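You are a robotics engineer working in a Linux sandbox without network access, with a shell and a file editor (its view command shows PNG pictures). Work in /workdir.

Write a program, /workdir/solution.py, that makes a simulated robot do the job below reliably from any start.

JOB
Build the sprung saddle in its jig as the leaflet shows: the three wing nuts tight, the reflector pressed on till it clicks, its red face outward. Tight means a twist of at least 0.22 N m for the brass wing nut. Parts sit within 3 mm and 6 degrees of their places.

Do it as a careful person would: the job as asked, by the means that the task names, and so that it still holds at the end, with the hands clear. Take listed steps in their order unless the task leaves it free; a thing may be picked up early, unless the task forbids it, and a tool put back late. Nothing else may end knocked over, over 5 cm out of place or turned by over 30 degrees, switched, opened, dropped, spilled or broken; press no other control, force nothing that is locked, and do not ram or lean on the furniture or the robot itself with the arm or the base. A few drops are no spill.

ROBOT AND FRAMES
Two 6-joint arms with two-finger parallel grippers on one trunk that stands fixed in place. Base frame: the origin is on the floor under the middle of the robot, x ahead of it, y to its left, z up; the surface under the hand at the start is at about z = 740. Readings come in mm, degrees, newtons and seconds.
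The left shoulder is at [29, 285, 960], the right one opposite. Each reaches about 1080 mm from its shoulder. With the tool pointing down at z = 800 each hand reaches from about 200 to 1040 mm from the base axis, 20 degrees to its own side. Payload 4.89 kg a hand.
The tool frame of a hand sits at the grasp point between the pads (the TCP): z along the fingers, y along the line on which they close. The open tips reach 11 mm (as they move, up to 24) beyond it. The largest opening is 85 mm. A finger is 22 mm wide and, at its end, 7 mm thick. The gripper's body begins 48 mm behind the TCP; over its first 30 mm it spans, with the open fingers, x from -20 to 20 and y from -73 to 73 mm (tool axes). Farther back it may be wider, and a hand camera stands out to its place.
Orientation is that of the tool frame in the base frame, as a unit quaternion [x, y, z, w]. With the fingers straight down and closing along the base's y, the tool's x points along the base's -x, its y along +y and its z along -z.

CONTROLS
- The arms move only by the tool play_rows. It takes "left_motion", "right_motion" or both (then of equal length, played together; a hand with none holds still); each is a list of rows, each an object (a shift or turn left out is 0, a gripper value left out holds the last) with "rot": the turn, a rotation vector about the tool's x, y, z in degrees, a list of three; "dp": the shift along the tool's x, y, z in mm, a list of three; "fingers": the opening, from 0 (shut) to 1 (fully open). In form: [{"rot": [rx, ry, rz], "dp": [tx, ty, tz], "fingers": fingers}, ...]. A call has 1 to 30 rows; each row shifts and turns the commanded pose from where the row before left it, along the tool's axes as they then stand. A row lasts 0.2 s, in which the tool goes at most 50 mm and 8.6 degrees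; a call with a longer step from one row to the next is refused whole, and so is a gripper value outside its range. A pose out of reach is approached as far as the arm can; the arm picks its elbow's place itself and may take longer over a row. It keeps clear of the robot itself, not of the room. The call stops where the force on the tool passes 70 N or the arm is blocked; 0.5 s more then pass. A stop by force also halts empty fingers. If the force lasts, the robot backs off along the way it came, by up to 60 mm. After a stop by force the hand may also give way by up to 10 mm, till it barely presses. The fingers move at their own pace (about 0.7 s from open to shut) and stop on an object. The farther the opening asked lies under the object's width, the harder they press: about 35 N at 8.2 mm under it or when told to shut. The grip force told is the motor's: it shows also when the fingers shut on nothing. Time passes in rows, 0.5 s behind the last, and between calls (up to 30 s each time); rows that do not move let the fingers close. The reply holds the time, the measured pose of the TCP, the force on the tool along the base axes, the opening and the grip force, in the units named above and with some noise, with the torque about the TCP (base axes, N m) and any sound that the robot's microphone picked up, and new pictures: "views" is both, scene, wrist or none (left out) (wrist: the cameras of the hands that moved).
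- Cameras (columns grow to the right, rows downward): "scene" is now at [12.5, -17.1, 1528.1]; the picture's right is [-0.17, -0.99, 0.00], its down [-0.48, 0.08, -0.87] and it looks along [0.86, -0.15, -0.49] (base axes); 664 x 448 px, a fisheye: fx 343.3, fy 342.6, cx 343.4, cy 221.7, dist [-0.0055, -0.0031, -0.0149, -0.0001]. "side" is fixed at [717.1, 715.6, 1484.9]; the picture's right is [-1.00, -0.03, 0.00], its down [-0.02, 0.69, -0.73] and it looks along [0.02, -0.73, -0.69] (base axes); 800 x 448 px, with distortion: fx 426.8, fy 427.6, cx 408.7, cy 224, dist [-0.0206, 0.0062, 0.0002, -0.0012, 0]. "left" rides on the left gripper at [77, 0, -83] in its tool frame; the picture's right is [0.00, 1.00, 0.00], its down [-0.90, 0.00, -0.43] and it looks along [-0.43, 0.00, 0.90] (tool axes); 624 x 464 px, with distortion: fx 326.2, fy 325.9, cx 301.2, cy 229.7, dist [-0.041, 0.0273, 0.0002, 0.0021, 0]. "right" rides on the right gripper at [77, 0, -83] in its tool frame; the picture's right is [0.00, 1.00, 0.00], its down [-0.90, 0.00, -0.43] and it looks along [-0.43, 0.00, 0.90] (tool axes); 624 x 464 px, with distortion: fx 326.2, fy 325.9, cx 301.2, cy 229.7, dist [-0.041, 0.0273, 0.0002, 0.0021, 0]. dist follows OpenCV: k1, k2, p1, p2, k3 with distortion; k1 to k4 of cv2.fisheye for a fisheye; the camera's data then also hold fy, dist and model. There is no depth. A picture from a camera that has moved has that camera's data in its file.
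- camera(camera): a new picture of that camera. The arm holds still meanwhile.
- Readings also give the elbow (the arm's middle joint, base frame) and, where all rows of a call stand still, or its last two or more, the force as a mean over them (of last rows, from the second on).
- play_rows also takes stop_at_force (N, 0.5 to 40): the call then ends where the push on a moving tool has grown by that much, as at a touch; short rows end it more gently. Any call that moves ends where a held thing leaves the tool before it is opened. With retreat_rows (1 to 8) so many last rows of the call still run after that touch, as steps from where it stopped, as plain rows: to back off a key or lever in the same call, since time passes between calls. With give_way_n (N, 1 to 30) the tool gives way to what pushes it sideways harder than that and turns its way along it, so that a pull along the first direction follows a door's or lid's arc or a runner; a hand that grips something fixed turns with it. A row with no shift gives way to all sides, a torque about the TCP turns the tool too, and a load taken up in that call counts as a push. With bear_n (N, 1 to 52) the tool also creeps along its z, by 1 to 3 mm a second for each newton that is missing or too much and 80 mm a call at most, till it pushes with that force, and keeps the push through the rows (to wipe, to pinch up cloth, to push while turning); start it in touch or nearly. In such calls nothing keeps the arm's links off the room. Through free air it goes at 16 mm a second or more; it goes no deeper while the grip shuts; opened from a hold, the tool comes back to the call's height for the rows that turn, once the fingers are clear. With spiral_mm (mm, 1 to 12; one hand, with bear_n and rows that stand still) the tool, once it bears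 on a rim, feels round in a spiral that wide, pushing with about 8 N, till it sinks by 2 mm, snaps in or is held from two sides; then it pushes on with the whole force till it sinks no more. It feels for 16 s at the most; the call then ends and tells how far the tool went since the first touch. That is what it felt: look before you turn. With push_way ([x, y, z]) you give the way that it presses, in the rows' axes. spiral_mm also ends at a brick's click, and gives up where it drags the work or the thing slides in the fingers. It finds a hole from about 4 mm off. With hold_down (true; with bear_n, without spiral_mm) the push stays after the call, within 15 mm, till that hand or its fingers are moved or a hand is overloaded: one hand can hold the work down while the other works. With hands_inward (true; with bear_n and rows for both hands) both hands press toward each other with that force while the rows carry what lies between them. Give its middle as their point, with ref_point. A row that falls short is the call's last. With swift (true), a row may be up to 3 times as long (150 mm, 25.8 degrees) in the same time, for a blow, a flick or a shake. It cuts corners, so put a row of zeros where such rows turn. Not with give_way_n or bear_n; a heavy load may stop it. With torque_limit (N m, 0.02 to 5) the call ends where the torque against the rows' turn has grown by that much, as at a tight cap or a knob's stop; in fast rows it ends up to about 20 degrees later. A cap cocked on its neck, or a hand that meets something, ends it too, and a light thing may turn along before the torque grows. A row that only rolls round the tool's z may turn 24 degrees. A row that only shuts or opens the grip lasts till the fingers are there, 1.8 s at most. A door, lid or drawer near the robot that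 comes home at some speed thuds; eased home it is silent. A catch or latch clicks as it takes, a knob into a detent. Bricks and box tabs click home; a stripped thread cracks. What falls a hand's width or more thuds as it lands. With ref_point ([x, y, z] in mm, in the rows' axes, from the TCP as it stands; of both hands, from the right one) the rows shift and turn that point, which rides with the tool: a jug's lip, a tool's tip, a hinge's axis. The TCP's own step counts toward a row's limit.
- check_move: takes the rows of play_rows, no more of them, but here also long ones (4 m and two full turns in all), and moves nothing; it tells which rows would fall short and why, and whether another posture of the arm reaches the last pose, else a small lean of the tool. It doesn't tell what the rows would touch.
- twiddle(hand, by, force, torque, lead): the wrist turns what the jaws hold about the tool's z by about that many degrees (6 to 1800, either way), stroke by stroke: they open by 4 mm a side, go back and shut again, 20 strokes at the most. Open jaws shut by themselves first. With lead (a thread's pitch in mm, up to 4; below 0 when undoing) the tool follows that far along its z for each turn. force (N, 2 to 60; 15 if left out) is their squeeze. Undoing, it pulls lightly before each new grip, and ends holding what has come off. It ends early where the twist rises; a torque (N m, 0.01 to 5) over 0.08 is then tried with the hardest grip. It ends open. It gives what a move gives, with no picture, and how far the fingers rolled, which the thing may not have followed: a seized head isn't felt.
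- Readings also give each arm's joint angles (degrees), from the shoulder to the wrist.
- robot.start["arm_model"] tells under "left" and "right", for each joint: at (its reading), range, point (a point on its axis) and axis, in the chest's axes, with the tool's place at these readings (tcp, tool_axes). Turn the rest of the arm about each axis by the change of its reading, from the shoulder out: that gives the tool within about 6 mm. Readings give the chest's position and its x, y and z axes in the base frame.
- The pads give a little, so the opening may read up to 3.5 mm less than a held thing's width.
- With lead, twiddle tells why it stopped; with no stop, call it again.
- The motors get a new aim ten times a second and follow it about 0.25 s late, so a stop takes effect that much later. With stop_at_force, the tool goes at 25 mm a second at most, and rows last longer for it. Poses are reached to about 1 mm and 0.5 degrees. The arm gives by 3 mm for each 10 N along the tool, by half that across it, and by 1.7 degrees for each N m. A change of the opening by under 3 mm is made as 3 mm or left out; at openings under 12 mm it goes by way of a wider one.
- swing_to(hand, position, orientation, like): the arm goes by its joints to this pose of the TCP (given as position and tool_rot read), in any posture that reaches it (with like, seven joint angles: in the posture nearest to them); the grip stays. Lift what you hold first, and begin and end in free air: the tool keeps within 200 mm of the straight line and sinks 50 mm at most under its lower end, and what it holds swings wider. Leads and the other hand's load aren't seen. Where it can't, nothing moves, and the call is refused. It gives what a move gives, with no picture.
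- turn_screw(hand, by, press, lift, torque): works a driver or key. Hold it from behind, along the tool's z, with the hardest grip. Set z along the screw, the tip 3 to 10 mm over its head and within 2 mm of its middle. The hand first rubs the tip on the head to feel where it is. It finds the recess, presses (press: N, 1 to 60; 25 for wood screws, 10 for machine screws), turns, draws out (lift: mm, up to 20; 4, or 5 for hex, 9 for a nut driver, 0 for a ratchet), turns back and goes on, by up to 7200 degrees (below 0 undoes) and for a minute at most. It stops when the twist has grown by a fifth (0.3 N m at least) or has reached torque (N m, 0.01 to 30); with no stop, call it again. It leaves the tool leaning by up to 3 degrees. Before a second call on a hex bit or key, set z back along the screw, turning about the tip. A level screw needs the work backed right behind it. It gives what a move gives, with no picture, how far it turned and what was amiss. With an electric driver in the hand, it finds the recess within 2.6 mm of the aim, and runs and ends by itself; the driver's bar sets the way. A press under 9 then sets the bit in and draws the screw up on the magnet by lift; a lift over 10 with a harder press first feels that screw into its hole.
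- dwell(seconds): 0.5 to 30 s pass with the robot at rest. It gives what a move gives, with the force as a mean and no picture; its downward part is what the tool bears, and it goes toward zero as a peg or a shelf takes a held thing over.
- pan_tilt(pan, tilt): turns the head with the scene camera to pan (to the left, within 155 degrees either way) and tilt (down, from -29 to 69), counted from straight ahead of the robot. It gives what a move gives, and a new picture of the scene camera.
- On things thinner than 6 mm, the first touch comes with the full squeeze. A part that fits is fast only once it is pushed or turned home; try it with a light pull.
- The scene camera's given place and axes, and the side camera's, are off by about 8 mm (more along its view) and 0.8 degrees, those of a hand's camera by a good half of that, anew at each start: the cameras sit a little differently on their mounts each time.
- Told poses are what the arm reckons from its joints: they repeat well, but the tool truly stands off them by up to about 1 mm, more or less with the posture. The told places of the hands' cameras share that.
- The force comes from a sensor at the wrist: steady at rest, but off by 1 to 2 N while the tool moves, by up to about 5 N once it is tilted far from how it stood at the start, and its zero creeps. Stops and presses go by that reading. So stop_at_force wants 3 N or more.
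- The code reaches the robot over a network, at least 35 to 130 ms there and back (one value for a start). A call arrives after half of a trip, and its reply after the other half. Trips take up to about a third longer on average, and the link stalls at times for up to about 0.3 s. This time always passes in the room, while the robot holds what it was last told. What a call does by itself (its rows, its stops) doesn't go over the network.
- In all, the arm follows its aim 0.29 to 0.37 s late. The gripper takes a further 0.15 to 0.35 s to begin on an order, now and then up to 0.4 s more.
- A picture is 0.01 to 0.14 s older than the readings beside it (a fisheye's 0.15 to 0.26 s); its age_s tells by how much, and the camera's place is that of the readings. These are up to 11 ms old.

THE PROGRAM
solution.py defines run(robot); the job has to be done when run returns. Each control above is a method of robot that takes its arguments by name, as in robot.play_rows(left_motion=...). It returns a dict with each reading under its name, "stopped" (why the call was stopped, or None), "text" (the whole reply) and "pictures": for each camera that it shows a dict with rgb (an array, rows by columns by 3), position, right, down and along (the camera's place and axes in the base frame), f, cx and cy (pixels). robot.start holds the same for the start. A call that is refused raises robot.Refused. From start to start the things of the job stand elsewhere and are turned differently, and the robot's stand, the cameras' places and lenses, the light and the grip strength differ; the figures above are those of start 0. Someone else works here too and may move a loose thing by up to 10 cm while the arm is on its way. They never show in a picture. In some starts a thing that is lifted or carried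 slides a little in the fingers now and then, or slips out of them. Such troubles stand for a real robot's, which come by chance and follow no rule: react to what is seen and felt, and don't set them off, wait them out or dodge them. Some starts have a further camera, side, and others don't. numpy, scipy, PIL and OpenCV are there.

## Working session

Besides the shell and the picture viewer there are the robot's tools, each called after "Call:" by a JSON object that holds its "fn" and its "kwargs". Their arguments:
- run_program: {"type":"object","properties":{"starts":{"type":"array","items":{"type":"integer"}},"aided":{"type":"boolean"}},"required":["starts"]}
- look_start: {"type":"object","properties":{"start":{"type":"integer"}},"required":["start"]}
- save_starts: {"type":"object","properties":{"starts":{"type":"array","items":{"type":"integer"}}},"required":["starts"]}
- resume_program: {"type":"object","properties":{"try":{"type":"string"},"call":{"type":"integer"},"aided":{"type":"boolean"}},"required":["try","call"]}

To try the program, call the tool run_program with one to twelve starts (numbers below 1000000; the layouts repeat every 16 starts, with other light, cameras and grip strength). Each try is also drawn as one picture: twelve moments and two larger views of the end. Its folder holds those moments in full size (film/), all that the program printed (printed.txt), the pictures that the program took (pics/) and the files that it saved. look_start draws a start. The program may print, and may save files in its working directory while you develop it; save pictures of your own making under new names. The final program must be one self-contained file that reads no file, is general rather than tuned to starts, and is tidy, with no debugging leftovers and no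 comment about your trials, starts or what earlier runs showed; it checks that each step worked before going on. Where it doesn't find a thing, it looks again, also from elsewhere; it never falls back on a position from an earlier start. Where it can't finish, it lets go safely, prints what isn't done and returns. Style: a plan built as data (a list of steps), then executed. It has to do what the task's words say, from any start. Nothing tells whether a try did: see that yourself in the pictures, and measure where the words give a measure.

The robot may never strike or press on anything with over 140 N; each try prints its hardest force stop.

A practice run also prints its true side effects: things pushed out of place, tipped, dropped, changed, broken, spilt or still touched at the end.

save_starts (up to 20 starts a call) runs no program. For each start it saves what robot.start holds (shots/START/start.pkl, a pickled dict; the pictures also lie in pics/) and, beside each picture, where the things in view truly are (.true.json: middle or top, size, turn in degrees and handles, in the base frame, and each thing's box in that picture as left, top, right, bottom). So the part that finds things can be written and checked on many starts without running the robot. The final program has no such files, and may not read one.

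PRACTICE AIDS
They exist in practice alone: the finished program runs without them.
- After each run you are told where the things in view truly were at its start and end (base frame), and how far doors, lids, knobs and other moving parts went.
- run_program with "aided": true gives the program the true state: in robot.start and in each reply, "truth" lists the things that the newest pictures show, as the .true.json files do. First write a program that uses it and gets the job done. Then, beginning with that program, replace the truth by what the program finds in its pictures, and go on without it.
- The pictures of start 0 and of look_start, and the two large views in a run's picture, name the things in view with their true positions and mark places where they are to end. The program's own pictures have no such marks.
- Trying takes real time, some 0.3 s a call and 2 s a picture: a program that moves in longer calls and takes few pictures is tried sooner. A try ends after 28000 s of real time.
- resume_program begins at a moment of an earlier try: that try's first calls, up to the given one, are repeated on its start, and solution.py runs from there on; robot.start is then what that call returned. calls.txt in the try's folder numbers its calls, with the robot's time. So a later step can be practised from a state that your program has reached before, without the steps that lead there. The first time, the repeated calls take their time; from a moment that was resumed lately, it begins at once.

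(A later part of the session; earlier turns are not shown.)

```bash
cd /workdir && cat dev/src/60_work.py
```

```text
# ---------------------------------------------------------------- doing the steps

TABLE, ATTEMPTS = 740.0, 8
PITCH, TIGHT, WING_ROOM, STROKE_END, PRESS = 1.25, 0.5, 52.0, 15.0, 36.0
HOST_SLACK = {"frame": (1.5, 1.5, 0.5, 0.1, 0.1, 1), "post": (1.5, 1.5, 0.5, 1, 1, 0.1)}
PECKS = [(0, 0), (0, 0), (1.6, 0), (-1.6, 0), (0, 1.6), (0, -1.6), (3.2, 0), (-3.2, 0)]


def gaze(point, yaw, distance=70.0, lean=10.0):
    """A hand pose whose camera sees the point aslant, ahead of the fingers."""
    return hand_pose(point, yaw, lean) @ shift(distance / 3, 0, -distance)


def stance(arm, point, ahead):
    """The most upright pose in which the arm has the point on its tool's axis, so far ahead of the TCP."""
    poses = [hand_pose(point, heading(point - arm.base), lean) @ shift(z=-ahead) for lean in range(31)]
    return next((pose for pose in poses if arm.strain(raised(pose, 25)) < np.inf), poses[-1])


def slot_evidence(pose, views):
    """By how much the reflector's foot is darker at the slot than beside it, above zero for a slot."""
    inside, beside = (carry(pose, lattice([-0.7, 0, 0.7], ys, [0])) for ys in (range(-5, 6), (-17, -15, -13, 13, 15, 17)))
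    views = [view for view in views if angle(view.eye - pose[:3, 3], -pose[:3, 2]) < 68 and view.shows(beside).all()]
    shades = [[sample(view.rgb, view.project(points)).mean() + 5 for points in (beside, inside)] for view in views]
    return sum(np.log(plain / slot) - 0.15 for plain, slot in shades)


class Fitter:
    def __init__(self, robot):
        self.arms = [Arm(robot, name) for name in ("left", "right")]
        self.bench, self.busy, self.lost = None, self.arms[0], None

    # ---- moving about

    def rest(self, arm):
        pose = hand_pose((440, 540 * arm.side, 1000))
        if apart(arm.aim[:3, 3], pose[:3, 3]) > 10:
            arm.go(*Relief(self.bench).route(arm, pose, arm.width) if self.bench else [pose])

    def travel(self, arm, goal, opening=None, look=False):
        """Brings a hand to a pose over all that is in the way, with the other one at rest."""
        if arm is not self.busy:
            self.rest(self.busy)
            self.busy = arm
        way = Relief(self.bench).route(arm, goal, opening or arm.width) if self.bench else [goal]
        return arm.go(*way, opening=opening, look=look)

    def view_from(self, arm, pose, opening=WIDEST):
        """A view from this pose, or from the nearest one that is clear and within reach."""
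        pose, relief = arm.drawn_in(pose), self.bench and Relief(self.bench)
        while relief and relief.rise(arm, pose, opening) > -15:
            pose = arm.drawn_in(raised(pose, 5))
        return self.travel(arm, pose, opening, look=True)

    # ---- finding things

    def calibrate(self, arm):
        """Finds the shell and where the arm's camera truly sits; returns the shell's pose and the views."""
        views = []
        for x in (590, 700, 500):
            views += [self.view_from(arm, hand_pose((x, arm.side * y, 1000)), opening)
                      for y, opening in ((450, 85), (290, 30), (130, 55))]
            middle = find_red(views, TABLE)[0] if find_mount(arm, views) > 0.2 else None
            if middle is None:
                continue
            close = [self.view_from(arm, hand_pose((*middle + (x, arm.side * y), TABLE + 180), yaw), opening)
                     for x, y, yaw, opening in ((-90, 90, 0, 85), (20, 60, 0, 30), (-20, 20, 60, 55), (-20, -20, -60, 85))]
            views += close
            shell = find_shell(close, TABLE)
            if shell is not None:
                trim_mount(arm, views, shell)
                shell, share = fit(SHELL, shell, close, (3, 3, 3, 0.05, 0.05, 1))
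                if share > 0.45:
                    return shell, views
        raise Trouble("the saddle's shell is not in sight")

    def sweep(self, arm, spots, yaw=0):
        return [self.view_from(arm, hand_pose((x, arm.side * y, 970), yaw * arm.side)) for x, y in spots]

    def survey(self):
        """Finds the jig and the parts, with both hands' cameras brought to agree."""
        views, shells = [], []
        self.rest(self.arms[1])
        for arm in self.arms:
            shell, own = self.calibrate(arm)
            own += self.sweep(arm, ((850, 190), (850, 430), (720, 430)))
            shells.append(shell)
            arm.offset = (shells[0] - shell)[:3, 3]
            for view in own:
                view.hand = shift(*arm.offset) @ view.hand
            arm.pose, arm.aim = (shift(*arm.offset) @ pose for pose in (arm.pose, arm.aim))
            views += own
        self.bench = Bench(shells[0], views)
        self.bench.search(views, KIT)

    def take_stock(self):
        """Looks for the parts that are missing: first round where one was lost, then all over the bench."""
        if self.lost is not None and self.bench.missing():
            spot, self.lost = np.r_[self.lost[:2], self.bench.table], None
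            views = [self.view_from(self.busy, gaze(spot + (x, y, 0), yaw, 170, 0))
                     for x, y, yaw in ((-50, 50, -20), (-50, -50, 20), (60, 0, 0))]
            self.bench.search(views, self.bench.missing())
        for yaw, lag in ((0, 0), (25, 50)):
            for arm in sorted(self.arms, key=lambda arm: arm is not self.busy):
                if self.bench.missing():
                    spots = np.array([(560, 420), (560, 110), (720, 260), (850, 110), (850, 420)]) - lag
                    self.bench.search(self.sweep(arm, spots, yaw), self.bench.missing())

    def inspect(self, pick, thing):
        """Looks closely at a thing on the way to it and betters its pose; tells whether it is still there."""
        arm, bench, hover = pick.arm, self.bench, self.hover(pick, thing)
        side = np.copysign(70, (arm.aim - hover)[:3, 3] @ hover[:3, 1])
        views = [self.view_from(arm, pose, pick.opening) for pose in (raised(hover @ shift(y=side), 20), hover)]
        cover = bench.solids(thing)
        seen = max(bench.judge(Thing(thing.kind, thing.pose), views, cover, (3, 3, 1, 4, 4, 8)),
                   bench.identify(thing.kind, thing.spot, views, cover), key=lambda seen: seen.gain)
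        gone = fit(seen.solid, seen.pose, views[1:], (0.1,) * 6, (1.5,), cover)[1] < 0.12
        if gone or not seen.likely and seen.share < 0.38:
            bench.things.remove(thing)
            self.lost = thing.middle
            return False
        if bench.settle(seen, 120 / seen.solid.radius):
            bench.judge(seen, views, cover, (2, 2, 0.1, 0.1, 0.1, 4))
        thing.pose = seen.pose
        if thing.kind == "reflector":
            self.find_slot(arm, thing, views)
        return True

    def find_slot(self, arm, thing, views):
        """A reflector looks the same upside down but for the slot in its foot."""
        poses = [thing.pose, thing.pose @ about(thing.solid.middle, turn(X, 180))]
        for pose in poses if abs(thing.pose[2, 2]) < 0.7 else []:
            gazes = [gaze(pose[:3, 3], heading(pose[:3, 2]) + off) for off in (0, 20, -20, 40, -40)]
            gazes = [pose for pose in gazes if arm.strain(pose) < np.inf]
            views += [self.view_from(arm, pose) for pose in gazes[:1]]
        thing.pose = max(poses, key=lambda pose: slot_evidence(fit(thing.solid, pose, views, (1, 1, 1, 1, 1, 1))[0], views))

    def refit_shell(self, views, cover=()):
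        cover = [*cover, *self.bench.assembly()[1:]]
        self.bench.shell = fit(SHELL, self.bench.shell, views, (2, 2, 0.4, 0.05, 0.05, 0.5), cover=cover)[0]

    def sight(self, arm, step):
        """The pose of the step's part if it is seen on its place or stuck above it, else None."""
        solid, views, yaw = SOLIDS[step.kind], [], np.clip(hand_yaw(arm.aim), -30, 30)
        rises = np.arange(-1, step.entry - step.place[2, 3] + 2, 0.5)
        for off in (0, -np.copysign(50, yaw)):
            views.append(self.view_from(arm, gaze(carry(self.bench.shell @ step.place, solid.middle), yaw + off)))
            self.refit_shell(views, [(solid, self.bench.shell @ step.place)])
            goal, cover, tries = self.bench.shell @ step.place, self.bench.assembly(), []
            for spin in range(0, 180, 10) if step.kind == "nut" else [0]:
                pose = goal @ turn(Z, spin)
                votes = sum(view.echo(*view.contour(solid, pose, 150, cover)[:2], np.outer(rises, Z)) for view in views)
                votes = votes * (1 - 0.01 * np.minimum(rises, 15))
                tries.append((votes.max(), raised(pose, rises[votes.argmax()])))
            pose, share = fit(solid, max(tries, key=lambda t: t[0])[1], views, (0.6, 0.6, 2, 1, 1, 5), cover=cover)
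            if share > 0.3:
                return pose
        return None

    # ---- taking and leaving parts

    @staticmethod
    def hover(pick, thing):
        top = carry(thing.pose, thing.solid.points)[:, 2].max()
        return raised(pick.hand, max(HOVER, top + 50 - pick.hand[2, 3]))

    def choose(self, step):
        """The best move with a part for this step; one that sticks on the step's place comes first."""
        self.take_stock()
        things = [thing for thing in self.bench.things if thing.kind == step.kind]
        things = [thing for thing in things if apart(thing.spot, (self.bench.shell @ step.place)[:3, 3]) < 12] or things
        moves = [move for move in (plan_move(self.arms, self.bench, thing, step) for thing in things) if move.pick]
        if not moves:
            raise Trouble(f"no {step.kind} is {'within reach' if things else 'in sight'}")
        return min(moves, key=lambda move: move.cost)

    def fetch(self, step):
        """Takes a part in a grip that leads to the step's place, by way of the table if need be."""
        for _ in range(8):
            move = self.choose(step)
            arm, thing = move.pick.arm, move.load.thing
            if self.inspect(move.pick, thing):
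                move = plan_move([arm], self.bench, thing, step)
                if move.pick:
                    self.grip(move.pick, move.load)
                    if move.put:
                        return move
                    self.set_down(arm)
        raise Trouble(f"no grip on a {step.kind} was found")

    def grip(self, pick, load):
        arm, thing = pick.arm, load.thing
        self.travel(arm, self.hover(pick, thing), pick.opening)
        if arm.feel(pick.hand, 5, 5) > 3:
            raise Trouble(f"the fingers met something beside the {thing.kind}")
        with suppress(Trouble):  # a part that turns as the fingers shut may be told as lost
            arm.set_fingers(pick.grip.asked)
        if pick.grip.skew:
            arm.set_fingers(pick.grip.asked)
        if not load.follow(arm):
            raise Trouble(f"the fingers did not close on the {thing.kind}")
        load.held = shift(*inverse(arm.pose)[:3] @ pick.hand[:, 3] * (1, 0, 1)) @ load.held
        self.bench.things.remove(thing)
        arm.load = load
        for each in self.arms:
            each.heard = ""

    def refit_load(self, arm, view):
        """Finds how the load sits in the fingers, in which it may have slid and turned, and rubber is squashed."""
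        load, solid, cover = arm.load, arm.load.thing.solid, self.bench.solids()
        hand = view.hand @ np.diag([1, arm.width / load.grip.width if load.grip.asked else 1, 1, 1])

        def tried(held, slack):
            def place(x):
                return nudge(x, carry(held, solid.middle)) @ held
            x, share = adjust([(view, solid, lambda x: hand @ place(x))], slack, (7, 5, 3, 2, 1.5, 1.5), cover)
            return share, place(x)
        best = tried(load.held, (2, 1, 0.6, 0.5, 2, 2))
        if best[0] < 0.4:
            slides, tries = lattice(np.arange(-12, 13), [0], np.arange(-12, 13)), []
            for swing, spin in product(range(-48, 49, 4), (-16, -8, 0, 8, 16) if load.thing.kind == "nut" else [0]):
                held = about(tip_reach(arm.width) * Z - 10 * Z, turn(Y, swing)) @ load.held @ turn(Z, spin)
                votes = view.echo(*view.contour(solid, hand @ held, 150)[:2], slides @ view.hand[:3, :3].T)
                votes *= 1 - 0.008 * np.linalg.norm(slides, axis=1) - 0.002 * abs(swing)
                tries.append((votes.max(), shift(*slides[votes.argmax()]) @ held))
            others = [tried(held, (2, 1, 2, 2, 3, 2)) for _, held in sorted(tries, key=lambda t: -t[0])[:3]]
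            best = max([(best[0] + 0.08, best[1]), *others], key=lambda t: t[0])
        load.held = best[1]

    def let_go(self, arm, room=10):
        load, arm.load = arm.load, None
        arm.set_fingers(max(arm.width, load.grip.width if load else 0) + room)
        arm.go(raised(arm.aim, 30))

    def set_down(self, arm):
        """Leaves the load on a free spot of the table, upright if it can."""
        load, bench, relief = arm.load, self.bench, Relief(self.bench)
        thing, spot = load.thing, free_spot(bench, relief, load.thing.solid)
        for look in (True, False):
            put = setting(arm, load, bench, relief, spot)
            if not put:
                raise Trouble(f"there is no way to set the {thing.kind} down")
            view = self.travel(arm, raised(put.hand, 35), look=look)
            if look:
                self.refit_load(arm, view)
        arm.feel(raised(put.hand, put.spare or -5), 3, 3)
        thing.pose, thing.moves = arm.pose @ load.held, thing.moves + 1
        bench.settle(thing, TOPPLES.get(thing.kind, 0) + 5)
        bench.things.append(thing)
        self.let_go(arm, 14)

    # ---- fitting parts

    def line_up(self, arm, step, view):
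        """Where the load has to go, as this view shows the shell and the part that takes it."""
        cover = [(arm.load.thing.solid, view.hand @ arm.load.held)]
        self.refit_shell([view], cover)
        if step.host == "shell":
            return self.bench.shell @ step.place
        place = dict(self.bench.built)[step.host]
        cover += [(solid, pose) for solid, pose in self.bench.assembly() if solid is not SOLIDS[step.host]]
        host = fit(SOLIDS[step.host], self.bench.shell @ place, [view], HOST_SLACK[step.host], (8, 6, 4, 3, 2, 1.5), cover)[0]
        return host @ inverse(place) @ step.place

    def insert(self, move, step):
        """Brings the load over its place, lowers it by sight and touch, and lets it go there."""
        arm, load, put = move.pick.arm, move.load, move.put
        relief, goal = Relief(self.bench), self.bench.shell @ step.place
        entry, top = (height - step.place[2, 3] for height in (step.entry, max(step.entry, STUD_TOP)))

        def hand(height):
            return goal @ shift(z=height) @ turn(Z, put.spin) @ inverse(load.held)
        for peck in PECKS:
            view = self.travel(arm, viewing_pose(hand(top)), look=True)
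            self.refit_load(arm, view)
            goal = shift(*view.hand[:2, :2] @ peck) @ self.line_up(arm, step, view)
            spare, (stretch, roll) = relief.spare(arm, hand(0), load.grip.width, 10), arm.posture(hand(top + 6))
            askew = lean_of(hand(0)) > load.grip.most_lean + 8
            if askew or spare > step.fall + 8 or stretch > STRETCH + 5 or abs(roll) > ROLL + 5:
                put = fitting(arm, load, step, self.bench.shell, relief)
                if not put:
                    raise Trouble(f"the {step.kind} sits askew in the fingers")
                continue
            arm.go(hand(top + 6))
            height = self.lower(arm, hand(spare or -4), goal, min(spare + 10, entry - 2.5))
            entered = height < entry + 1.5 and self.catch_thread(arm) if step.finish == "screw" else height < entry - 2.5
            if entered:
                return self.let_go(arm)
            if height > entry - 1:
                load.held = shift(*np.clip(entry - height, -6, 6) * arm.pose[2, :3]) @ load.held
            if arm.feel(hand(top + 6), 10, 5) > 3:
                raise Trouble(f"the {step.kind} is caught")
        raise Trouble(f"the {step.kind} does not go on")

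    @staticmethod
    def lower(arm, hand, goal, enough):
        """Lowers the load by light touches till it is low enough or sinks no more; returns its height over the goal."""
        before, height = np.inf, 1000.0
        while enough <= height < before - 0.7:
            arm.feel(hand, 4, 4)
            before, height = height, (inverse(goal) @ arm.pose @ arm.load.held)[2, 3]
        return height

    @staticmethod
    def catch_thread(arm):
        """Gives the nut its first turn under a light push; tells whether it then stands a light pull."""
        held, count = arm.load.held, 14
        arm.play([row(held @ turn(Z, -FIRST_TWIST / count) @ inverse(held))] * count, bear_n=4, push_way=(-held[:3, 2]).tolist())
        low = arm.pose
        arm.feel(raised(low, 6), 7, 1.5)
        caught = arm.pose[2, 3] < low[2, 3] + 3
        if caught:
            arm.go(low)
        return caught

    def screw(self, arm, step, pose):
        """Runs the nut down in half turns and tightens it."""
        x, y, seat = (self.bench.shell @ step.place)[:3, 3]

        def hand(foot, roll):
            upright = stance(arm, np.array([x, y, max(foot, seat + 0.8) + 6]), tip_reach(19) - 3)
            return upright @ turn(Z, roll - arm.posture(upright)[1])
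        foot = pose[2, 3]
        roll = wrap(heading(hand(foot, 0)[:3, :3].T @ pose[:3, 0]) - STROKE_END + 90, 180) + STROKE_END - 90
        self.travel(arm, raised(hand(foot, roll), 25), WING_ROOM)
        if arm.feel(hand(foot, roll), 5, 5) > 3:
            raise Trouble("the fingers met something beside the nut")
        idle = arm.torque[2]
        arm.set_fingers(0)
        for _ in range(30):
            if not 16 < arm.width < 40:
                raise Trouble("the fingers did not close on the nut")
            if arm.play(rolls(STROKE_END - roll, 21, PITCH), torque_limit=0.15):
                for _ in range(14):
                    arm.play(rolls(8, 5) + [STILL] * 2, torque_limit=1.5)
                    if arm.torque[2] - idle > TIGHT:
                        return self.let_go(arm, 32)
            reached = arm.posture(arm.aim)[1]
            foot -= PITCH * (reached - roll) / 360
            roll = reached - 180 * ((reached + ROLL + 2) // 180)
            arm.play([fingers(WING_ROOM)] + arm.rows([hand(foot, reached)], 48) + rolls(roll - reached, 23) + [STILL, fingers(0)])
        raise Trouble("the nut does not get tight")

    def click(self, arm, step, pose):
        """Presses the reflector home with the shut fingers."""
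        hand = stance(arm, carry(pose, SOLIDS["reflector"].high[2] * Z), tip_reach(0))
        self.travel(arm, raised(hand, 20), 0.01)
        if not 2 < arm.feel(raised(hand, -6), 4, 3) < 10:
            raise Trouble("the fingers did not meet the reflector's top")
        idle = arm.force[2] - 2
        while not any("snap" in each.heard for each in self.arms):
            if arm.force[2] - idle > PRESS or arm.aim[2, 3] < hand[2, 3] - 25:
                raise Trouble("the reflector does not click")
            arm.play(arm.rows([raised(arm.aim, -2)], 48) + [STILL] * 2)
        arm.go(raised(hand, 30))

    def secure(self, step):
        """Looks whether the step's part is on its place and makes it fast; tells whether it is home."""
        goal = self.bench.shell @ step.place
        arm = self.busy if step.finish == "release" else min(self.arms, key=lambda arm: (
            round(lean_of(stance(arm, goal[:3, 3] + 6 * Z, 22)) / 3), arm is not self.busy))
        pose = self.sight(arm, step)
        if pose is not None and (step.finish == "screw" or step.finish == "click" and pose[2, 3] < goal[2, 3] + 8):
            getattr(self, step.finish)(arm, step, pose)
            pose = self.sight(arm, step)
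        if pose is not None and pose[2, 3] > goal[2, 3] + 3:
            if step.finish == "screw":
                raise Trouble("the nut is not all the way down")
            self.bench.things.append(Thing(step.kind, pose))
            return False
        return pose is not None

    def recover(self, trouble):
        """Leaves what the busy hand holds in a safe place and brings the hand clear."""
        print("Trouble:", trouble)
        arm = self.busy
        with suppress(Trouble):
            if arm.load and arm.load.follow(arm) and not arm.feel(raised(arm.pose, 25), 8, 4):
                return self.set_down(arm)
        self.lost = arm.pose[:3, 3]
        with suppress(Trouble):
            self.let_go(arm, 20)

    @contextmanager
    def recovering(self):
        try:
            yield
        except Trouble as trouble:
            self.recover(trouble)

    def perform(self, step):
        """Carries out a step, over again where it fails, till its part is seen to be home."""
        placed = False
        for _ in range(ATTEMPTS):
            if not placed:
                with self.recovering():
                    self.insert(self.fetch(step), step)
            placed = True
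            with self.recovering():
                placed = self.secure(step)
                if placed:
                    return self.bench.built.append((step.kind, step.place))
        raise Trouble(f"{ATTEMPTS} attempts failed")


def run(robot):
    fitter, to_do = Fitter(robot), list(PLAN)
    try:
        fitter.survey()
        while to_do:
            fitter.perform(to_do[0])
            print("Done:", to_do.pop(0).name)
    except Trouble as trouble:
        print(f"Stopped ({trouble}). Not done:", "; ".join(step.name for step in to_do))
    with fitter.recovering():
        fitter.rest(fitter.busy)
```

```bash
cd /workdir && cat dev/tail.py dev/mk.py dev/lib.py dev/sumry.py dev/dry.py dev/ed.py; ls runs | tail -20; ls runs/021_start14 | head -20
```

```text
# ---- development only
import pickle, sys, zlib, base64, traceback, time as _time
np.set_printoptions(precision=2, suppress=True, linewidth=200)
_LOG, _SNAP, _TR, _NOW = [], [], [], {"t": 0, "n": 0, "truth": None}
cv2.setNumThreads(1)
_TRF = open("trace.txt", "w", buffering=1)
def _t(*a): _TRF.write(f"{_NOW['t']:6.1f} c{_NOW['n']:<4d}" + " ".join(str(round(x, 2)) if isinstance(x, float) else str(x) for x in a) + "\n")
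def _dump():
    for l in _LOG:
        a = l.pop("a", None)
        if a: l["mount"] = a.mount; l["pose"] = shift(*a.offset - l.pop("offset")) @ l["pose"]
    pickle.dump(dict(views=_LOG, snaps=_SNAP), open("log.pkl", "wb"))
import resource
_T0 = _time.time()
def _use(): return "cpu %.0f real %.0f mem %.0f" % (_time.process_time(), _time.time() - _T0, resource.getrusage(0).ru_maxrss / 1e3)
def _wrap(owner, name, before=None, after=None):
    get = (lambda: owner[name]) if isinstance(owner, dict) else (lambda: getattr(owner, name))
    f = get()
    def g(*a, **k):
        if before: before(*a, **k)
        r = f(*a, **k)
        if after: after(r, *a, **k)
        return r
    if isinstance(owner, dict): owner[name] = g
    else: setattr(owner, name, staticmethod(g) if isinstance(owner.__dict__[name], staticmethod) else g)
def _read(r, a, reply):
    if reply["time_s"] != _NOW["t"]: _NOW["n"] += 1
    _NOW["t"] = reply["time_s"]
    if reply.get("pictures"): _NOW["truth"] = reply.get("truth")
    if _time.time() - _T0 > 5400 or len(_LOG) > 190: raise SystemError("development limit")
    if reply.get("heard"): _t("   HEARD", reply["heard"])
    if reply["stopped"] and "grew" not in reply["stopped"] and "as much as was asked" not in reply["stopped"]: _t("   STOP", reply["stopped"][:130])
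_wrap(Arm, "read", after=_read)
def _view(r, v, arm, pic):
    st = [f.name for f in traceback.extract_stack() if hasattr(Fitter, f.name) and f.name not in ("travel", "view_from", "__init__")]
    v.k = len(_LOG); b = _NOW.get("F") and _NOW["F"].bench
    _LOG.append(dict(tag=(st or ["-"])[-1], arm=arm.name, pic={k: x for k, x in pic.items() if k != "rgb"}, a=arm, offset=arm.offset, pose=v.hand, width=v.width, t=_NOW["t"], truth=_NOW["truth"],
                     load=arm.load and (arm.load.thing.kind, arm.load.held), shell=b and b.shell, built=b and len(b.built),
                     things=b and [(t.kind, t.pose) for t in b.things]))
_wrap(View, "__init__", after=_view)
def _adj(r, sights, *a, **k):
    st = [f.name for f in traceback.extract_stack()]
    who = [n for n in st if hasattr(Fitter, n) or n in ("identify", "search", "find_shell")][-1]
    if who not in ("identify", "search", "find_shell", "__init__"): _t("     fit", who, "v%d" % sights[-1][0].k, r[0], float(r[1]))
_wrap(globals(), "adjust", after=_adj)
def _d(t): return f"{t.kind} {t.middle.round(1)} tilt {angle(t.pose[:3,2],Z):.0f}"
def _mv(m): return "none" if not m.pick else f"{m.pick.arm.name} {_d(m.load.thing)} cost {m.cost:.0f} direct {bool(m.put)} lean {lean_of(m.pick.hand):.0f} yaw {hand_yaw(m.pick.hand):.0f} open {m.pick.opening:.0f}"
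def _tru(kind, p):
    T = _NOW["truth"]; T = T.get("things", T) if isinstance(T, dict) else T
    c = [np.array(t["centre"]) for t in T or [] if kind in t["name"] and "centre" in t]
    return (p - min(c, key=lambda q: np.linalg.norm(q - p))).round(1) if c else ""
_wrap(Fitter, "choose", after=lambda r, *a: _t("  choose", _mv(r)))
_wrap(Fitter, "inspect", after=lambda r, s, p, t: _t("  inspect", r, _d(t), _tru(t.kind, t.middle)))
_wrap(Fitter, "grip", before=lambda s, p, l: _t("  grip", _mv(Move(p.cost, p, l, None))), after=lambda r, s, p, l: _t("   gripped", p.arm.width, p.arm.squeeze, p.arm.force, (p.arm.pose - p.hand)[:3, 3]))
_wrap(Fitter, "refit_load", after=lambda r, s, a, v: _t("   held", a.width, a.squeeze, _tru(a.load.thing.kind, carry(v.hand @ a.load.held, a.load.thing.solid.middle))))
_wrap(Fitter, "sight", after=lambda r, s, a, st: _t("  sight", None if r is None else (r - s.bench.shell @ st.place)[:3, 3]))
_wrap(Fitter, "set_down", before=lambda s, a: _t("  set_down"))
_wrap(Fitter, "recover", before=lambda s, tr: _t("  TROUBLE", tr))
_wrap(Fitter, "take_stock", before=lambda s: s.bench.missing() and _t("  MISSING", dict(s.bench.missing())))
_wrap(Bench, "search", after=lambda r, b, v, w: _t("  search", dict(w), "left", dict(b.missing()), "" if len(w) > 3 else [_d(t) + " %.2f" % t.share for t in b.things[-2:]]))
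_wrap(Arm, "feel", after=lambda r, a, g, *x: _t("    feel short", float(r), "F", a.force, "w", a.width, "lean %.0f" % lean_of(g), "at", a.pose[:3, 3].round(1)))
_wrap(Arm, "play", after=lambda r, a, rows, **o: ("torque_limit" in o or "bear_n" in o) and _t("    twist", r, a.pose[:3, 3].round(1), "F", a.force, "M", a.torque, "w", a.width, "j", a.reply[a.name + "_joint angles"][6]))
_wrap(globals(), "slot_evidence", after=lambda r, p, v: _t("    slot", float(r), p[:3, 2]))
def _snap(s, step):
    b = s.bench; _t("==", step.name, _use())
    _SNAP.append(dict(n=_NOW["n"], t=_NOW["t"], arms=[(a.mount, a.offset, a.aim) for a in s.arms], busy=s.arms.index(s.busy), shell=b.shell, jig=b.jig,
                      clutter=zlib.compress(np.uint16(b.clutter).tobytes()), built=len(b.built), things=[(t.kind, t.pose, t.moves) for t in b.things]))
    _dump()
_wrap(Fitter, "perform", before=_snap)
_wrap(Fitter, "__init__", after=lambda r, s, robot: _NOW.update(F=s))
def _bench(S):
    G = globals(); keep = G["fit"], G["from_above"]
    G["fit"], G["from_above"] = (lambda *a: (S["jig"],)), (lambda *a: np.zeros((*CELLS, 9)))
    b = Bench(S["shell"], []); G["fit"], G["from_above"] = keep
    b.clutter = np.frombuffer(zlib.decompress(S["clutter"]), np.uint16).reshape(CELLS).astype(float)
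    b.zone &= b.clutter == 0; b.fixtures = np.maximum(b.fixtures, np.float32(b.table + b.clutter))
    b.built = [(s.kind, s.place) for s in PLAN[:S["built"]]]
    for k, p, m in S["things"]: b.things.append(Thing(k, p)); b.things[-1].moves = m
    return b
if _RESUME:
    _S = pickle.loads(base64.b64decode(_RESUME))
    def _survey(s):
        s.bench = _bench(_S); s.busy = s.arms[_S["busy"]]; _NOW["n"] = _S["n"]
        for a, (m, o, aim) in zip(s.arms, _S["arms"]): a.mount, a.offset = m, o; a.read(a.reply); a.aim = aim
    Fitter.survey = _survey
_run, _print = run, print
def print(*a):
    if a[0] != "Done:": _print(f"{_NOW['t']:.0f}", *a)
def run(robot):
    global PLAN
    whole = PLAN
    if _RESUME:
        _mk = _bench(_S); globals()["_bench"] = lambda S: _mk
    PLAN = whole[_S["built"] if _RESUME else 0:_UPTO]
    try: _run(robot)
    except Exception: _print(traceback.format_exc()[-1200:]); _t(traceback.format_exc())
    finally:
        _dump()
        _print("end", _NOW["t"], "built", _NOW["F"].bench and len(_NOW["F"].bench.built), "pictures", len(_LOG), _use())
# mk.py [upto] [run step]: builds solution.py with the development tail
import sys,glob,pickle,base64
upto=int(sys.argv[1]) if len(sys.argv)>1 else 18;res=None
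if len(sys.argv)>2:
    S=[s for s in pickle.load(open(glob.glob(f'/workdir/runs/{sys.argv[2]}*/log.pkl')[0],'rb'))['snaps'] if s['built']==int(sys.argv[3])][0]
    res=base64.b64encode(pickle.dumps(S)).decode();print('resume at call',S['n'],'t',S['t'])
src=''.join(open(f).read() for f in sorted(glob.glob('/workdir/dev/src/*.py')))
open('/workdir/solution.py','w').write(src+f'\n_RESUME, _UPTO = {res!r}, {upto}\n'+open('/workdir/dev/tail.py').read())
import sys,glob,time;sys.path.insert(0,'/workdir/dev')
from data import *
for _f in sorted(glob.glob('/workdir/dev/src/*.py')): exec(compile(open(_f).read(),_f,'exec'))
class FA:
    def __init__(s,name): s.name=name;s.mount=NOMINAL_MOUNT;s.side=1 if name=='left' else -1
def camrot(p):
    C=np.c_[p['right'],p['down'],p['along']];U,_,V=np.linalg.svd(C);return U@V@NOMINAL_MOUNT[:3,:3].T
def views_of(L,arms=None):
    arms=arms or {n:FA(n) for n in('left','right')};out=[]
    for l in L:
        a=arms[l['arm']];a.pose=l['pose'].copy();a.width=l['width'];a.pose[:3,:3]=camrot(l['pic']);out.append(View(a,l['pic']))
    return out,arms
def overlay(v,items,box=None,g=0.7,size=300,pts=None):
    im=(255*(v.rgb/255)**g).astype(np.uint8)
    U=np.concatenate([v.project(v.contour(S,T,1000)[0]) for S,T in items]+([v.project(pts)] if pts is not None else []))
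    if box is None:
        if not len(U): return np.zeros((size,size,3),np.uint8)
        c=(U.min(0)+U.max(0))/2;h=(U.max(0)-U.min(0)).max()/2+10;s=size/(2*h);wh=(size,size)
    elif box=='all': c=np.array([312,312]);h=312;s=1;wh=(624,464)
    else: c=np.array(box[:2]);h=box[2];s=size/(2*h);wh=(size,size)
    A=np.array([[s,0,-s*(c[0]-h)],[0,s,-s*(c[1]-h)]],float)
    im=cv2.warpAffine(im,A,wh,flags=cv2.INTER_CUBIC)
    for u in U@A[:,:2].T+A[:,2]: cv2.circle(im,(int(u[0]*16),int(u[1]*16)),10,(0,255,0),-1,cv2.LINE_AA,4)
    return im
def mount6(m):
    return np.r_[m[:3,3]-NOMINAL_MOUNT[:3,3],rotvec(m@inverse(NOMINAL_MOUNT))]
def rect(v,o,u,w,ur,vr,s=4,g=0.7,grid=10):
    o,u,w=map(np.array,(o,u,w))
    U,W=np.meshgrid(np.arange(ur[0]*s,ur[1]*s)/s,np.arange(vr[1]*s,vr[0]*s,-1)/s)
    uv=v.project(o+U[...,None]*u+W[...,None]*w).astype(np.float32)
    im=cv2.remap(v.rgb,uv,None,cv2.INTER_CUBIC);im=(255*(im/255)**g).astype(np.uint8);ov=im.copy()
    if not grid: return im
    xs=range(int(np.ceil(ur[0]/grid))*grid,ur[1],grid);ys=range(int(np.ceil(vr[0]/grid))*grid,vr[1],grid)
    for a in xs: cv2.line(ov,(int((a-ur[0])*s),0),(int((a-ur[0])*s),im.shape[0]),(0,255,255),1)
    for a in ys: cv2.line(ov,(0,int((vr[1]-a)*s)),(im.shape[1],int((vr[1]-a)*s)),(0,255,255),1)
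    im=cv2.addWeighted(im,0.75,ov,0.25,0)
    for a in xs: cv2.putText(im,str(a),(int((a-ur[0])*s),10),0,0.35,(0,0,255))
    for a in ys: cv2.putText(im,str(a),(0,int((vr[1]-a)*s)),0,0.35,(0,0,255))
    return im
KIND={'rubber spring seat':'seat','coil spring':'spring','spring cup':'cup','cream rubber buffer':'buffer','brass nose spacer':'spacer','black saddle frame':'frame','seat post':'post','red post collar':'collar','brass wing nut':'nut'}
def load(n):
    V,A=views_of(survey(n));M=pickle.load(open('/workdir/dev/mounts.pkl','rb'))
    for a in A.values(): a.mount=M[n%16,a.name]
    return V,A
def tpose(t):
    S=SOLIDS[KIND[t['name']]];return shift(*t['centre'])@turn(Z,t['yaw'])@shift(*-S.middle)
def logviews(f,tags=None):
    out=[]
    for l in pickle.load(open(f,'rb')):
        if tags and l['tag'] not in tags: continue
        v=views_of([l])[0][0];v.arm.mount=l['mount'];v.l=l;out.append(v)
    return out
def fitdims(make,x0,groups,free=None,Rs=(5,3,2,1.5,1.5),prior=0.05,slack=(3,3,.3,.3,.3,3)):
    """groups: [views,pose]; make(**x)->Solid"""
    from scipy.spatial import cKDTree
    x=dict(x0);free=free or list(x0)
    for R in Rs:
        S=make(**x);E=S.edges;D=[];key=lambda E:np.c_[E[:,0],E[:,1]*3,E[:,2]*3,E[:,3]*3];tree=cKDTree(E[:,0])
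        for k in free:
            E2=make(**{**x,k:x[k]+0.02}).edges;d=(E2[cKDTree(key(E2)).query(key(E))[1],0]-E[:,0])/0.02;d[np.linalg.norm(d,axis=1)>4]=0;D.append(d)
        A=[];B=[];W=[];G=len(groups)
        for gi,g in enumerate(groups):
            T=g[1]
            for v in g[0]:
                P,Wy,o=v.contour(S,T,3000)
                if not len(P): continue
                i=tree.query(carry(inverse(T),P))[1];off,pull,w=v.match(P,Wy,R);J=np.zeros((len(P),6*G));J[:,6*gi:6*gi+6]=np.c_[pull,np.radians(np.cross(P-T[:3,3],pull))]
                A.append(np.c_[np.array([np.sum((d[i]@T[:3,:3].T)*pull,1) for d in D]).T,J]);B.append(off);W.append(w*(.4+.6*o))
        A,B,W=map(np.concatenate,(A,B,W));dx=np.zeros(A.shape[1]);pr=np.diag(np.r_[[prior]*len(free),np.tile(1/np.square(slack),G)])
        for _ in range(6):
            w=W/(1+((B-A@dx)/(R/3))**2);dx=np.linalg.solve(A.T@(A*w[:,None])+pr,A.T@(B*w))
        for k,d in zip(free,dx): x[k]+=d
        for gi,g in enumerate(groups): g[1]=nudge(dx[len(free)+6*gi:][:6],g[1][:3,3])@g[1]
    print({k:round(float(v),2) for k,v in x.items()},'med',np.median(np.abs(B[W>0.3])).round(2),(W>0.3).mean().round(2))
    return x
class Run:
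    def __init__(s,name):
        s.dir=sorted(glob.glob(f"/workdir/runs/{name}*"),key=len)[0];s.L=pickle.load(open(s.dir+'/log.pkl','rb'));s.views=s.L['views']
        s.files=sorted((f for f in glob.glob(s.dir+'/pics/*.png') if ('left' in f or 'right' in f)),key=lambda f:int(f.split('/')[-1].split('_')[0]))
        pos=[json.load(open(f[:-4]+'.json'))['position'] for f in s.files];out=[];i=len(pos)-1
        for l in s.views[::-1]:
            while np.abs(np.array(pos[i])-l['pic']['position']).max()>0.06: i-=1
            out.append(s.files[i]);i-=1
        s.files=out[::-1]
    def __getitem__(s,k):
        l=s.views[k];a=FA(l['arm']);a.pose=l['pose'];a.width=l['width'];a.mount=l['mount'];assert l['arm'] in s.files[k]
        v=View(a,{**l['pic'],'rgb':cv2.imread(s.files[k])[...,::-1].copy()});v.l=l;v.k=k;return v
    def bench(s,k):
        import zlib
        S=s.L['snaps'][0];G=globals();keep=G['fit'],G['from_above']
        G['fit'],G['from_above']=(lambda *a:(S['jig'],)),(lambda *a:np.zeros((*CELLS,9)))
        l=s.views[k];b=Bench(l['shell'],[]);G['fit'],G['from_above']=keep
        b.clutter=np.frombuffer(zlib.decompress(S['clutter']),np.uint16).reshape(CELLS).astype(float)
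        b.zone&=b.clutter==0;b.fixtures=np.maximum(b.fixtures,np.float32(b.table+b.clutter))
        b.built=[(x.kind,x.place) for x in PLAN[:l['built']]];b.things=[Thing(*t) for t in l['things']];return b
def held_fit(v,slack=(2,1,.6,.5,2,2)):
    k,held=v.l['load'];S=SOLIDS[k];pl=lambda x:nudge(x,carry(held,S.middle))@held
    x,s=adjust([(v,S,lambda x:v.hand@pl(x))],slack,(7,5,3,2,1.5,1.5));return S,v.hand@pl(x),x,s
# sumry.py prefix: a short account of each run's trace
import sys,glob,re
for d in sorted(glob.glob(f'/workdir/runs/{sys.argv[1]}*')):
    try: L=open(d+'/trace.txt').read().split('\n')
    except OSError: continue
    print('===',d.split('/')[-1],open(d+'/printed.txt').read().strip().split('\n')[-1][:150])
    tw=None;out=[];T=[];low=[];step=''
    for l in L:
        if ' == ' in l: step=l.split('== ')[1].split(' cpu')[0]
        if 'twist' in l: tw=l
        if ' sight ' in l and 'fit' not in l and tw: T.append(re.search(r'M \[(.*?)\]',tw).group(1).split()[-1]);tw=None
        if re.search('TROUBLE|MISSING|HEARD (?!snap)|sight None|inspect False|set_down|Traceback|Error',l): out.append(f'{l[:12]} [{step}] '+l[12:].strip()[:110])
        m=re.search(r'fit (\w+) (v\d+) .*\] ([\d.]+)$',l)
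        if m and float(m.group(3))<0.33 and m.group(1) in('refit_load','sight','line_up','refit_shell'): low.append(f'{m.group(1)}:{m.group(2)}:{m.group(3)}({step.split()[0]})')
    print('  torques',T[1::2] if len(T)==6 else T,'snap',sum('HEARD snap' in l for l in L),'low',' '.join(low[:14]));[print('  ',o) for o in out[:25]]
import os;os.environ['OPENBLAS_NUM_THREADS']='1'
exec(open('/workdir/dev/lib.py').read());cv2.setNumThreads(1)
BS=pickle.load(open('/workdir/dev/benches.pkl','rb'))
class R: pass
def setup(n):
    r=R();r.start=pickle.load(open(f'/workdir/shots/{n}/start.pkl','rb'));arms=[Arm(r,k) for k in('left','right')]
    B,T=BS[n];B.things=[Thing(*t) for t in T];B.built=[];return B,arms
def carry_out(arms,B,t,step,verbose,lim=(40,75)):
    for k in range(4):
        t1=time.time();m=plan_move(arms,B,t,step)
        if not m.pick: print('  NO PLAN',step.name,t.middle.round(),'tilt',round(angle(t.pose[:3,2],Z)),t.pose[:3,2]);return 0
        pick,ld,direct=m.pick,m.load,bool(m.put);rel=Relief(B,t)
        put=m.put or setting(pick.arm,ld,B,rel,free_spot(B,rel,t.solid))
        if verbose or m.cost>lim[not direct]: print(f"  {step.name:30s} {t.middle.round()} tilt {angle(t.pose[:3,2],Z):3.0f} {pick.arm.name:5s} pick {pick.cost:3.0f} w {pick.grip.width} lean {lean_of(pick.hand):2.0f} yaw {hand_yaw(pick.hand):4.0f} gap {pick.opening-pick.grip.width:.0f} | {'put' if direct else 'SET'} {put.cost:3.0f} lean {lean_of(put.hand):2.0f} yaw {hand_yaw(put.hand):4.0f} spare {put.spare:.0f} tilt {angle((put.hand@ld.held)[:3,2],Z):.0f} {time.time()-t1:.1f}s")
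        if direct: return k+1
        t.pose=put.hand@ld.held;t.moves+=1;B.settle(t,TOPPLES.get(t.kind,0)+5)
    print('  ENDLESS',step.name);return 0
def dry(n,B,arms,verbose):
    print('==',n);t0=time.time();moves=0
    for step in PLAN:
        t=min((t for t in B.things if t.kind==step.kind),key=lambda t:apart(t.middle,(B.shell@step.place)[:3,3]))
        moves+=carry_out(arms,B,t,step,verbose)
        B.things.remove(t);B.built.append((step.kind,step.place))
    print('  moves',moves,'time %.0f'%(time.time()-t0),flush=True)
if __name__=='__main__' and len(sys.argv)>1:
  for n in map(int,sys.argv[1:]): dry(n,*setup(n),len(sys.argv)==2)
import glob
def sub(a,b,f=None):
    fs=[x for x in sorted(glob.glob('/workdir/dev/src/*.py'))+['/workdir/dev/tail.py'] if a in open(x).read() and (not f or f in x)]
    assert len(fs)==1 and open(fs[0]).read().count(a)==1,(fs,a)
    s=open(fs[0]).read();open(fs[0],'w').write(s.replace(a,b))
018_start2
018_start7
019_start1
019_start10
019_start11
019_start14
019_start5
019_start9
020_start21
020_start30
020_start37
020_start46
020_start53
020_start62
021_start11
021_start14
021_start3
021_start4
021_start5
021_start6
calls.txt
film
film.png
log.pkl
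pics
printed.txt
solution.py
trace.txt
```

```bash
cd /workdir && awk '$1>100 && $1<325' runs/021_start14/trace.txt | cut -c1-190 | grep -v "fit sight\|fit refit_shell" | head -150; echo; sed -n 90,100p runs/021_start14/calls.txt | cut -c1-400
```

```text
 103.0 c34    sight [-0.05  0.41 -0.08]
 103.0 c34  == seat on the rear right stud cpu 27 real 161 mem 447
 103.0 c34    choose left seat [ 747.9 -204.6  755.9] tilt 1 cost 22 direct True lean 10 yaw -30 open 58
 113.3 c36       fit inspect v25 [-0.06 -0.15 -0.14  0.68 -0.07  1.26] 0.72
 113.3 c36       fit inspect v25 [-0.03  0.04 -0.04 -0.    0.    0.  ] 0.73
 113.3 c36       fit inspect v25 [ 0.31 -0.33  0.06  0.    0.    0.49] 0.69
 113.3 c36    inspect True seat [ 748.1 -205.1  755. ] tilt 0 [ 0.1 -0.1 -0. ]
 113.3 c36    grip left seat [ 748.1 -205.1  755. ] tilt 0 cost 13 direct False lean 10 yaw -30 open 58
 118.5 c38      feel short 0.0 F [0.8 1.1 0. ] w 58.3 lean 10 at [ 745.9 -204.6  773.6]
 120.0 c39    TROUBLE the fingers did not close on the seat
 128.5 c43    sight None
 128.5 c43    choose left seat [ 748.1 -205.1  755. ] tilt 0 cost 24 direct True lean 10 yaw -30 open 58
 138.2 c45       fit inspect v29 [-0.14 -0.44  0.18  0.25 -1.81  0.1 ] 0.06
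 138.2 c45       fit inspect v29 [-0. -0.  0. -0. -0.  0.] 0.04
 138.2 c45    inspect False seat [ 748.1 -205.1  755. ] tilt 0 [-58.9 -68.1  -0. ]
 138.2 c45    MISSING {'seat': 1}
 144.3 c48    search {'seat': 1} left {} ['cup [ 981.1 -346.9  745.4] tilt 1 0.37', 'seat [ 807.5 -137.   755.3] tilt 0 0.76']
 144.3 c48    choose left seat [ 807.5 -137.   755.3] tilt 0 cost 23 direct True lean 10 yaw -30 open 58
 153.3 c50       fit inspect v34 [-0.55 -0.08  0.29  0.01 -0.03 -0.68] 0.74
 153.3 c50       fit inspect v34 [-0.03  0.   -0.02  0.   -0.   -0.  ] 0.72
 153.3 c50       fit inspect v34 [ 0.37 -0.06  0.06 -0.   -0.   -0.12] 0.7
 153.3 c50    inspect True seat [ 807.3 -137.1  755. ] tilt 0 [ 0.3 -0.1 -0. ]
 153.3 c50    grip left seat [ 807.3 -137.1  755. ] tilt 0 cost 12 direct False lean 10 yaw -30 open 58
 158.4 c52      feel short 0.0 F [0.9 0.5 0.6] w 58.3 lean 10 at [ 805.6 -135.7  773.8]
 160.5 c53     gripped 36.7 12.2 [1.  0.3 0.4] [0.49 0.13 0.19]
 163.5 c54       fit refit_load v35 [ 0.19 -0.   -0.47  0.01 -0.39  0.  ] 0.57
 163.5 c54     held 36.7 11.8 [ 0.3  0.1 -0.1]
 169.0 c56      feel short 0.0 F [0.5 0.1 0.3] w 39.7 lean 10 at [872.8  42.8 797. ]
 172.6 c59    sight [-0.18 -0.23 -0.64]
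 172.6 c59  == seat on the rear left stud cpu 46 real 250 mem 447
 172.6 c59    choose right seat [ 641.1 -352.3  746.4] tilt 2 cost 20 direct True lean 2 yaw -0 open 58
 182.4 c62       fit inspect v38 [ 0.32  0.47  0.73 -2.26  0.67  1.1 ] 0.65
 182.4 c62       fit inspect v38 [ 0.02 -0.    0.01  0.   -0.    0.  ] 0.66
 182.4 c62       fit inspect v38 [ 0.52  0.28  0.03 -0.    0.01  0.43] 0.61
 182.4 c62    inspect True seat [ 642.  -351.5  746. ] tilt 0 [-0.   0.5 -0. ]
 182.4 c62    grip right seat [ 642.  -351.5  746. ] tilt 0 cost 6 direct False lean 0 yaw 0 open 58
 188.1 c64      feel short 0.0 F [-0.3  0.9  0.9] w 58.3 lean 0 at [ 641.7 -350.7  763.8]
 190.3 c65     gripped 36.7 8.9 [-0.7  1.4  1.1] [-0.31  0.79  0.45]
 194.3 c66       fit refit_load v39 [ 0.1   0.04 -0.37 -0.06 -0.25 -0.  ] 0.54
 194.3 c66     held 36.7 9.2 [ 1.  -0.1 -0.2]
 196.7 c68      feel short 66.13 F [-1.   0.5  0.4] w 38.3 lean 0 at [784.9  41.7 863. ]
 200.8 c69      feel short 0.0 F [2.2 2.4 1.4] w 38.9 lean 0 at [785.1  41.6 797.8]
 204.7 c72    sight [0.61 0.62 0.6 ]
 204.7 c72  == spacer on the nose stud cpu 49 real 291 mem 447
 204.7 c72    choose left spacer [800.  455.2 775.7] tilt 0 cost 7 direct True lean 0 yaw 15 open 36
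 213.3 c75       fit inspect v42 [-0.09 -0.08  0.14 -0.21 -0.4   0.45] 0.79
 213.3 c75       fit inspect v42 [-0.02 -0.01 -0.01 -0.   -0.    0.  ] 0.75
 213.3 c75       fit inspect v42 [ 0.1  -0.02  0.01 -0.    0.    0.15] 0.78
 213.3 c75    inspect True spacer [800.  455.1 775.3] tilt 0 [ 0.   0.1 -0.7]
 213.3 c75    grip left spacer [800.  455.1 775.3] tilt 0 cost 0 direct False lean 0 yaw 15 open 36
 218.0 c77      feel short 0.0 F [0.8 0.6 1. ] w 35.9 lean 0 at [800.6 455.  806.8]
 219.5 c78     gripped 17.3 37.6 [0.7 1.  0.7] [ 0.57 -0.06  0.21]
 222.9 c79       fit refit_load v43 [-0.27  0.03 -0.11  0.07  0.13  0.02] 0.69
 222.9 c79     held 17.3 37.6 [ 0.3  0.4 -0.9]
 228.6 c81      feel short 0.0 F [ 0.5  0.9 -0.2] w 17.3 lean 0 at [830.4 190.2 827.5]
 233.4 c84    sight [0.31 0.21 0.42]
 233.4 c84  == spring on the rear right stud cpu 51 real 330 mem 447
 233.4 c84    choose right spring [932.1 -71.1 771.6] tilt 1 cost 13 direct True lean 20 yaw 15 open 51
 242.6 c87       fit inspect v46 [-0.28  0.04 -0.4  -1.19  1.7   3.08] 0.41
 242.6 c87       fit inspect v46 [ 0.   -0.01 -0.    0.    0.01 -0.  ] 0.4
 242.6 c87       fit inspect v46 [ 0.   -0.17 -0.01 -0.   -0.   -0.91] 0.4
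 242.6 c87    inspect True spring [931.4 -71.2 772.1] tilt 0 [-0.6 -0.2 -0.9]
 242.6 c87    grip right spring [931.4 -71.2 772.1] tilt 0 cost 6 direct False lean 20 yaw 15 open 51
 247.2 c89      feel short 0.0 F [-1.1  0.5 -0.1] w 52.1 lean 20 at [925.9 -72.2 796. ]
 248.7 c90     gripped 33.5 37.8 [-1.   0.6 -0.2] [-0.48  0.36  0.02]
 251.3 c91       fit refit_load v47 [-0.82  0.2   0.66  0.02 -0.72 -0.03] 0.35
 251.3 c91       fit refit_load v47 [-1.27  0.58  1.31 -1.37  0.16  0.02] 0.45
 251.3 c91       fit refit_load v47 [ 0.63  0.32 -0.02 -0.75  0.56  0.07] 0.39
 251.3 c91       fit refit_load v47 [-0.86  0.3   0.76 -0.18 -0.93  0.18] 0.41
 251.3 c91     held 33.5 37.6 [ 4.2  1.5 -3. ]
 258.2 c93      feel short 7.67 F [-0.5  1.   0.7] w 33.5 lean 8 at [869.8  41.4 815.6]
 259.4 c94      feel short 7.67 F [ 0.2  0.2 -0.1] w 33.5 lean 8 at [869.8  41.4 815.6]
 263.5 c95      feel short 0.0 F [ 0.3  0.7 -1.2] w 33.5 lean 8 at [870.5  40.2 896. ]
 264.8 c96    TROUBLE the right hand did not get where it was sent
 266.8 c97      feel short 0.0 F [-0.2  0.6 -1.1] w 33.5 lean 8 at [876.2  40.8 926.7]
 266.8 c97    set_down
 278.2 c102   sight None
 278.2 c102   MISSING {'spring': 1}
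 285.4 c105   search {'spring': 1} left {} ['cup [ 981.1 -346.9  745.4] tilt 1 0.37', 'spring [944.8  54.6 765.2] tilt 91 0.65']
 285.4 c105   choose right spring [ 875.6 -182.8  771.4] tilt 2 cost 13 direct True lean 19 yaw 15 open 51
 291.4 c107      fit inspect v54 [ 0.18 -0.11 -0.39  1.57 -1.22 -4.54] 0.41
 291.4 c107      fit inspect v54 [ 0.   -0.01 -0.    0.01 -0.    0.  ] 0.44
 291.4 c107      fit inspect v54 [-0.42 -0.08 -0.02  0.   -0.    1.25] 0.39
 291.4 c107   inspect True spring [ 875.3 -183.   772.1] tilt 0 [-0.7  0.  -0.9]
 291.4 c107   grip right spring [ 875.3 -183.   772.1] tilt 0 cost 6 direct False lean 20 yaw 15 open 51
 296.2 c109     feel short 0.0 F [ 0.5 -0.8 -0.9] w 51.3 lean 20 at [ 870.3 -184.   796.1]
 298.3 c110    gripped 33.5 36.6 [-0.2 -0.8 -0.7] [-0.    0.2   0.14]
 301.3 c111      fit refit_load v55 [ 1.45 -0.21  0.63  0.27  2.21 -1.71] 0.37
 301.3 c111      fit refit_load v55 [ 0.78  0.1  -0.48  0.68  1.89 -0.22] 0.4
 301.3 c111      fit refit_load v55 [-0.06  0.65 -0.32 -1.48 -1.31 -0.06] 0.41
 301.3 c111      fit refit_load v55 [-0.    0.12  0.12  0.49 -0.51  0.26] 0.29
 301.3 c111    held 33.5 36.9 [-1.3 -0.5 -1.9]
 307.8 c113     feel short 5.43 F [-0.9 -0.5 -1.3] w 33.5 lean 22 at [869.6  39.5 810.7]
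 311.8 c116   sight [-0.04 -0.09 -0.8 ]
 311.8 c116 == spring on the rear left stud cpu 56 real 448 mem 447
 311.8 c116   TROUBLE no spring is within reach
 318.6 c120   sight None
 318.6 c120   TROUBLE no spring is within reach

90 248.7 s play_rows
91 251.3 s play_rows
92 253.0 s play_rows
93 258.2 s play_rows
94 259.4 s play_rows
95 263.5 s play_rows
96 264.8 s play_rows
97 266.8 s play_rows
98 270.1 s play_rows
99 271.5 s play_rows
100 272.4 s play_rows
```

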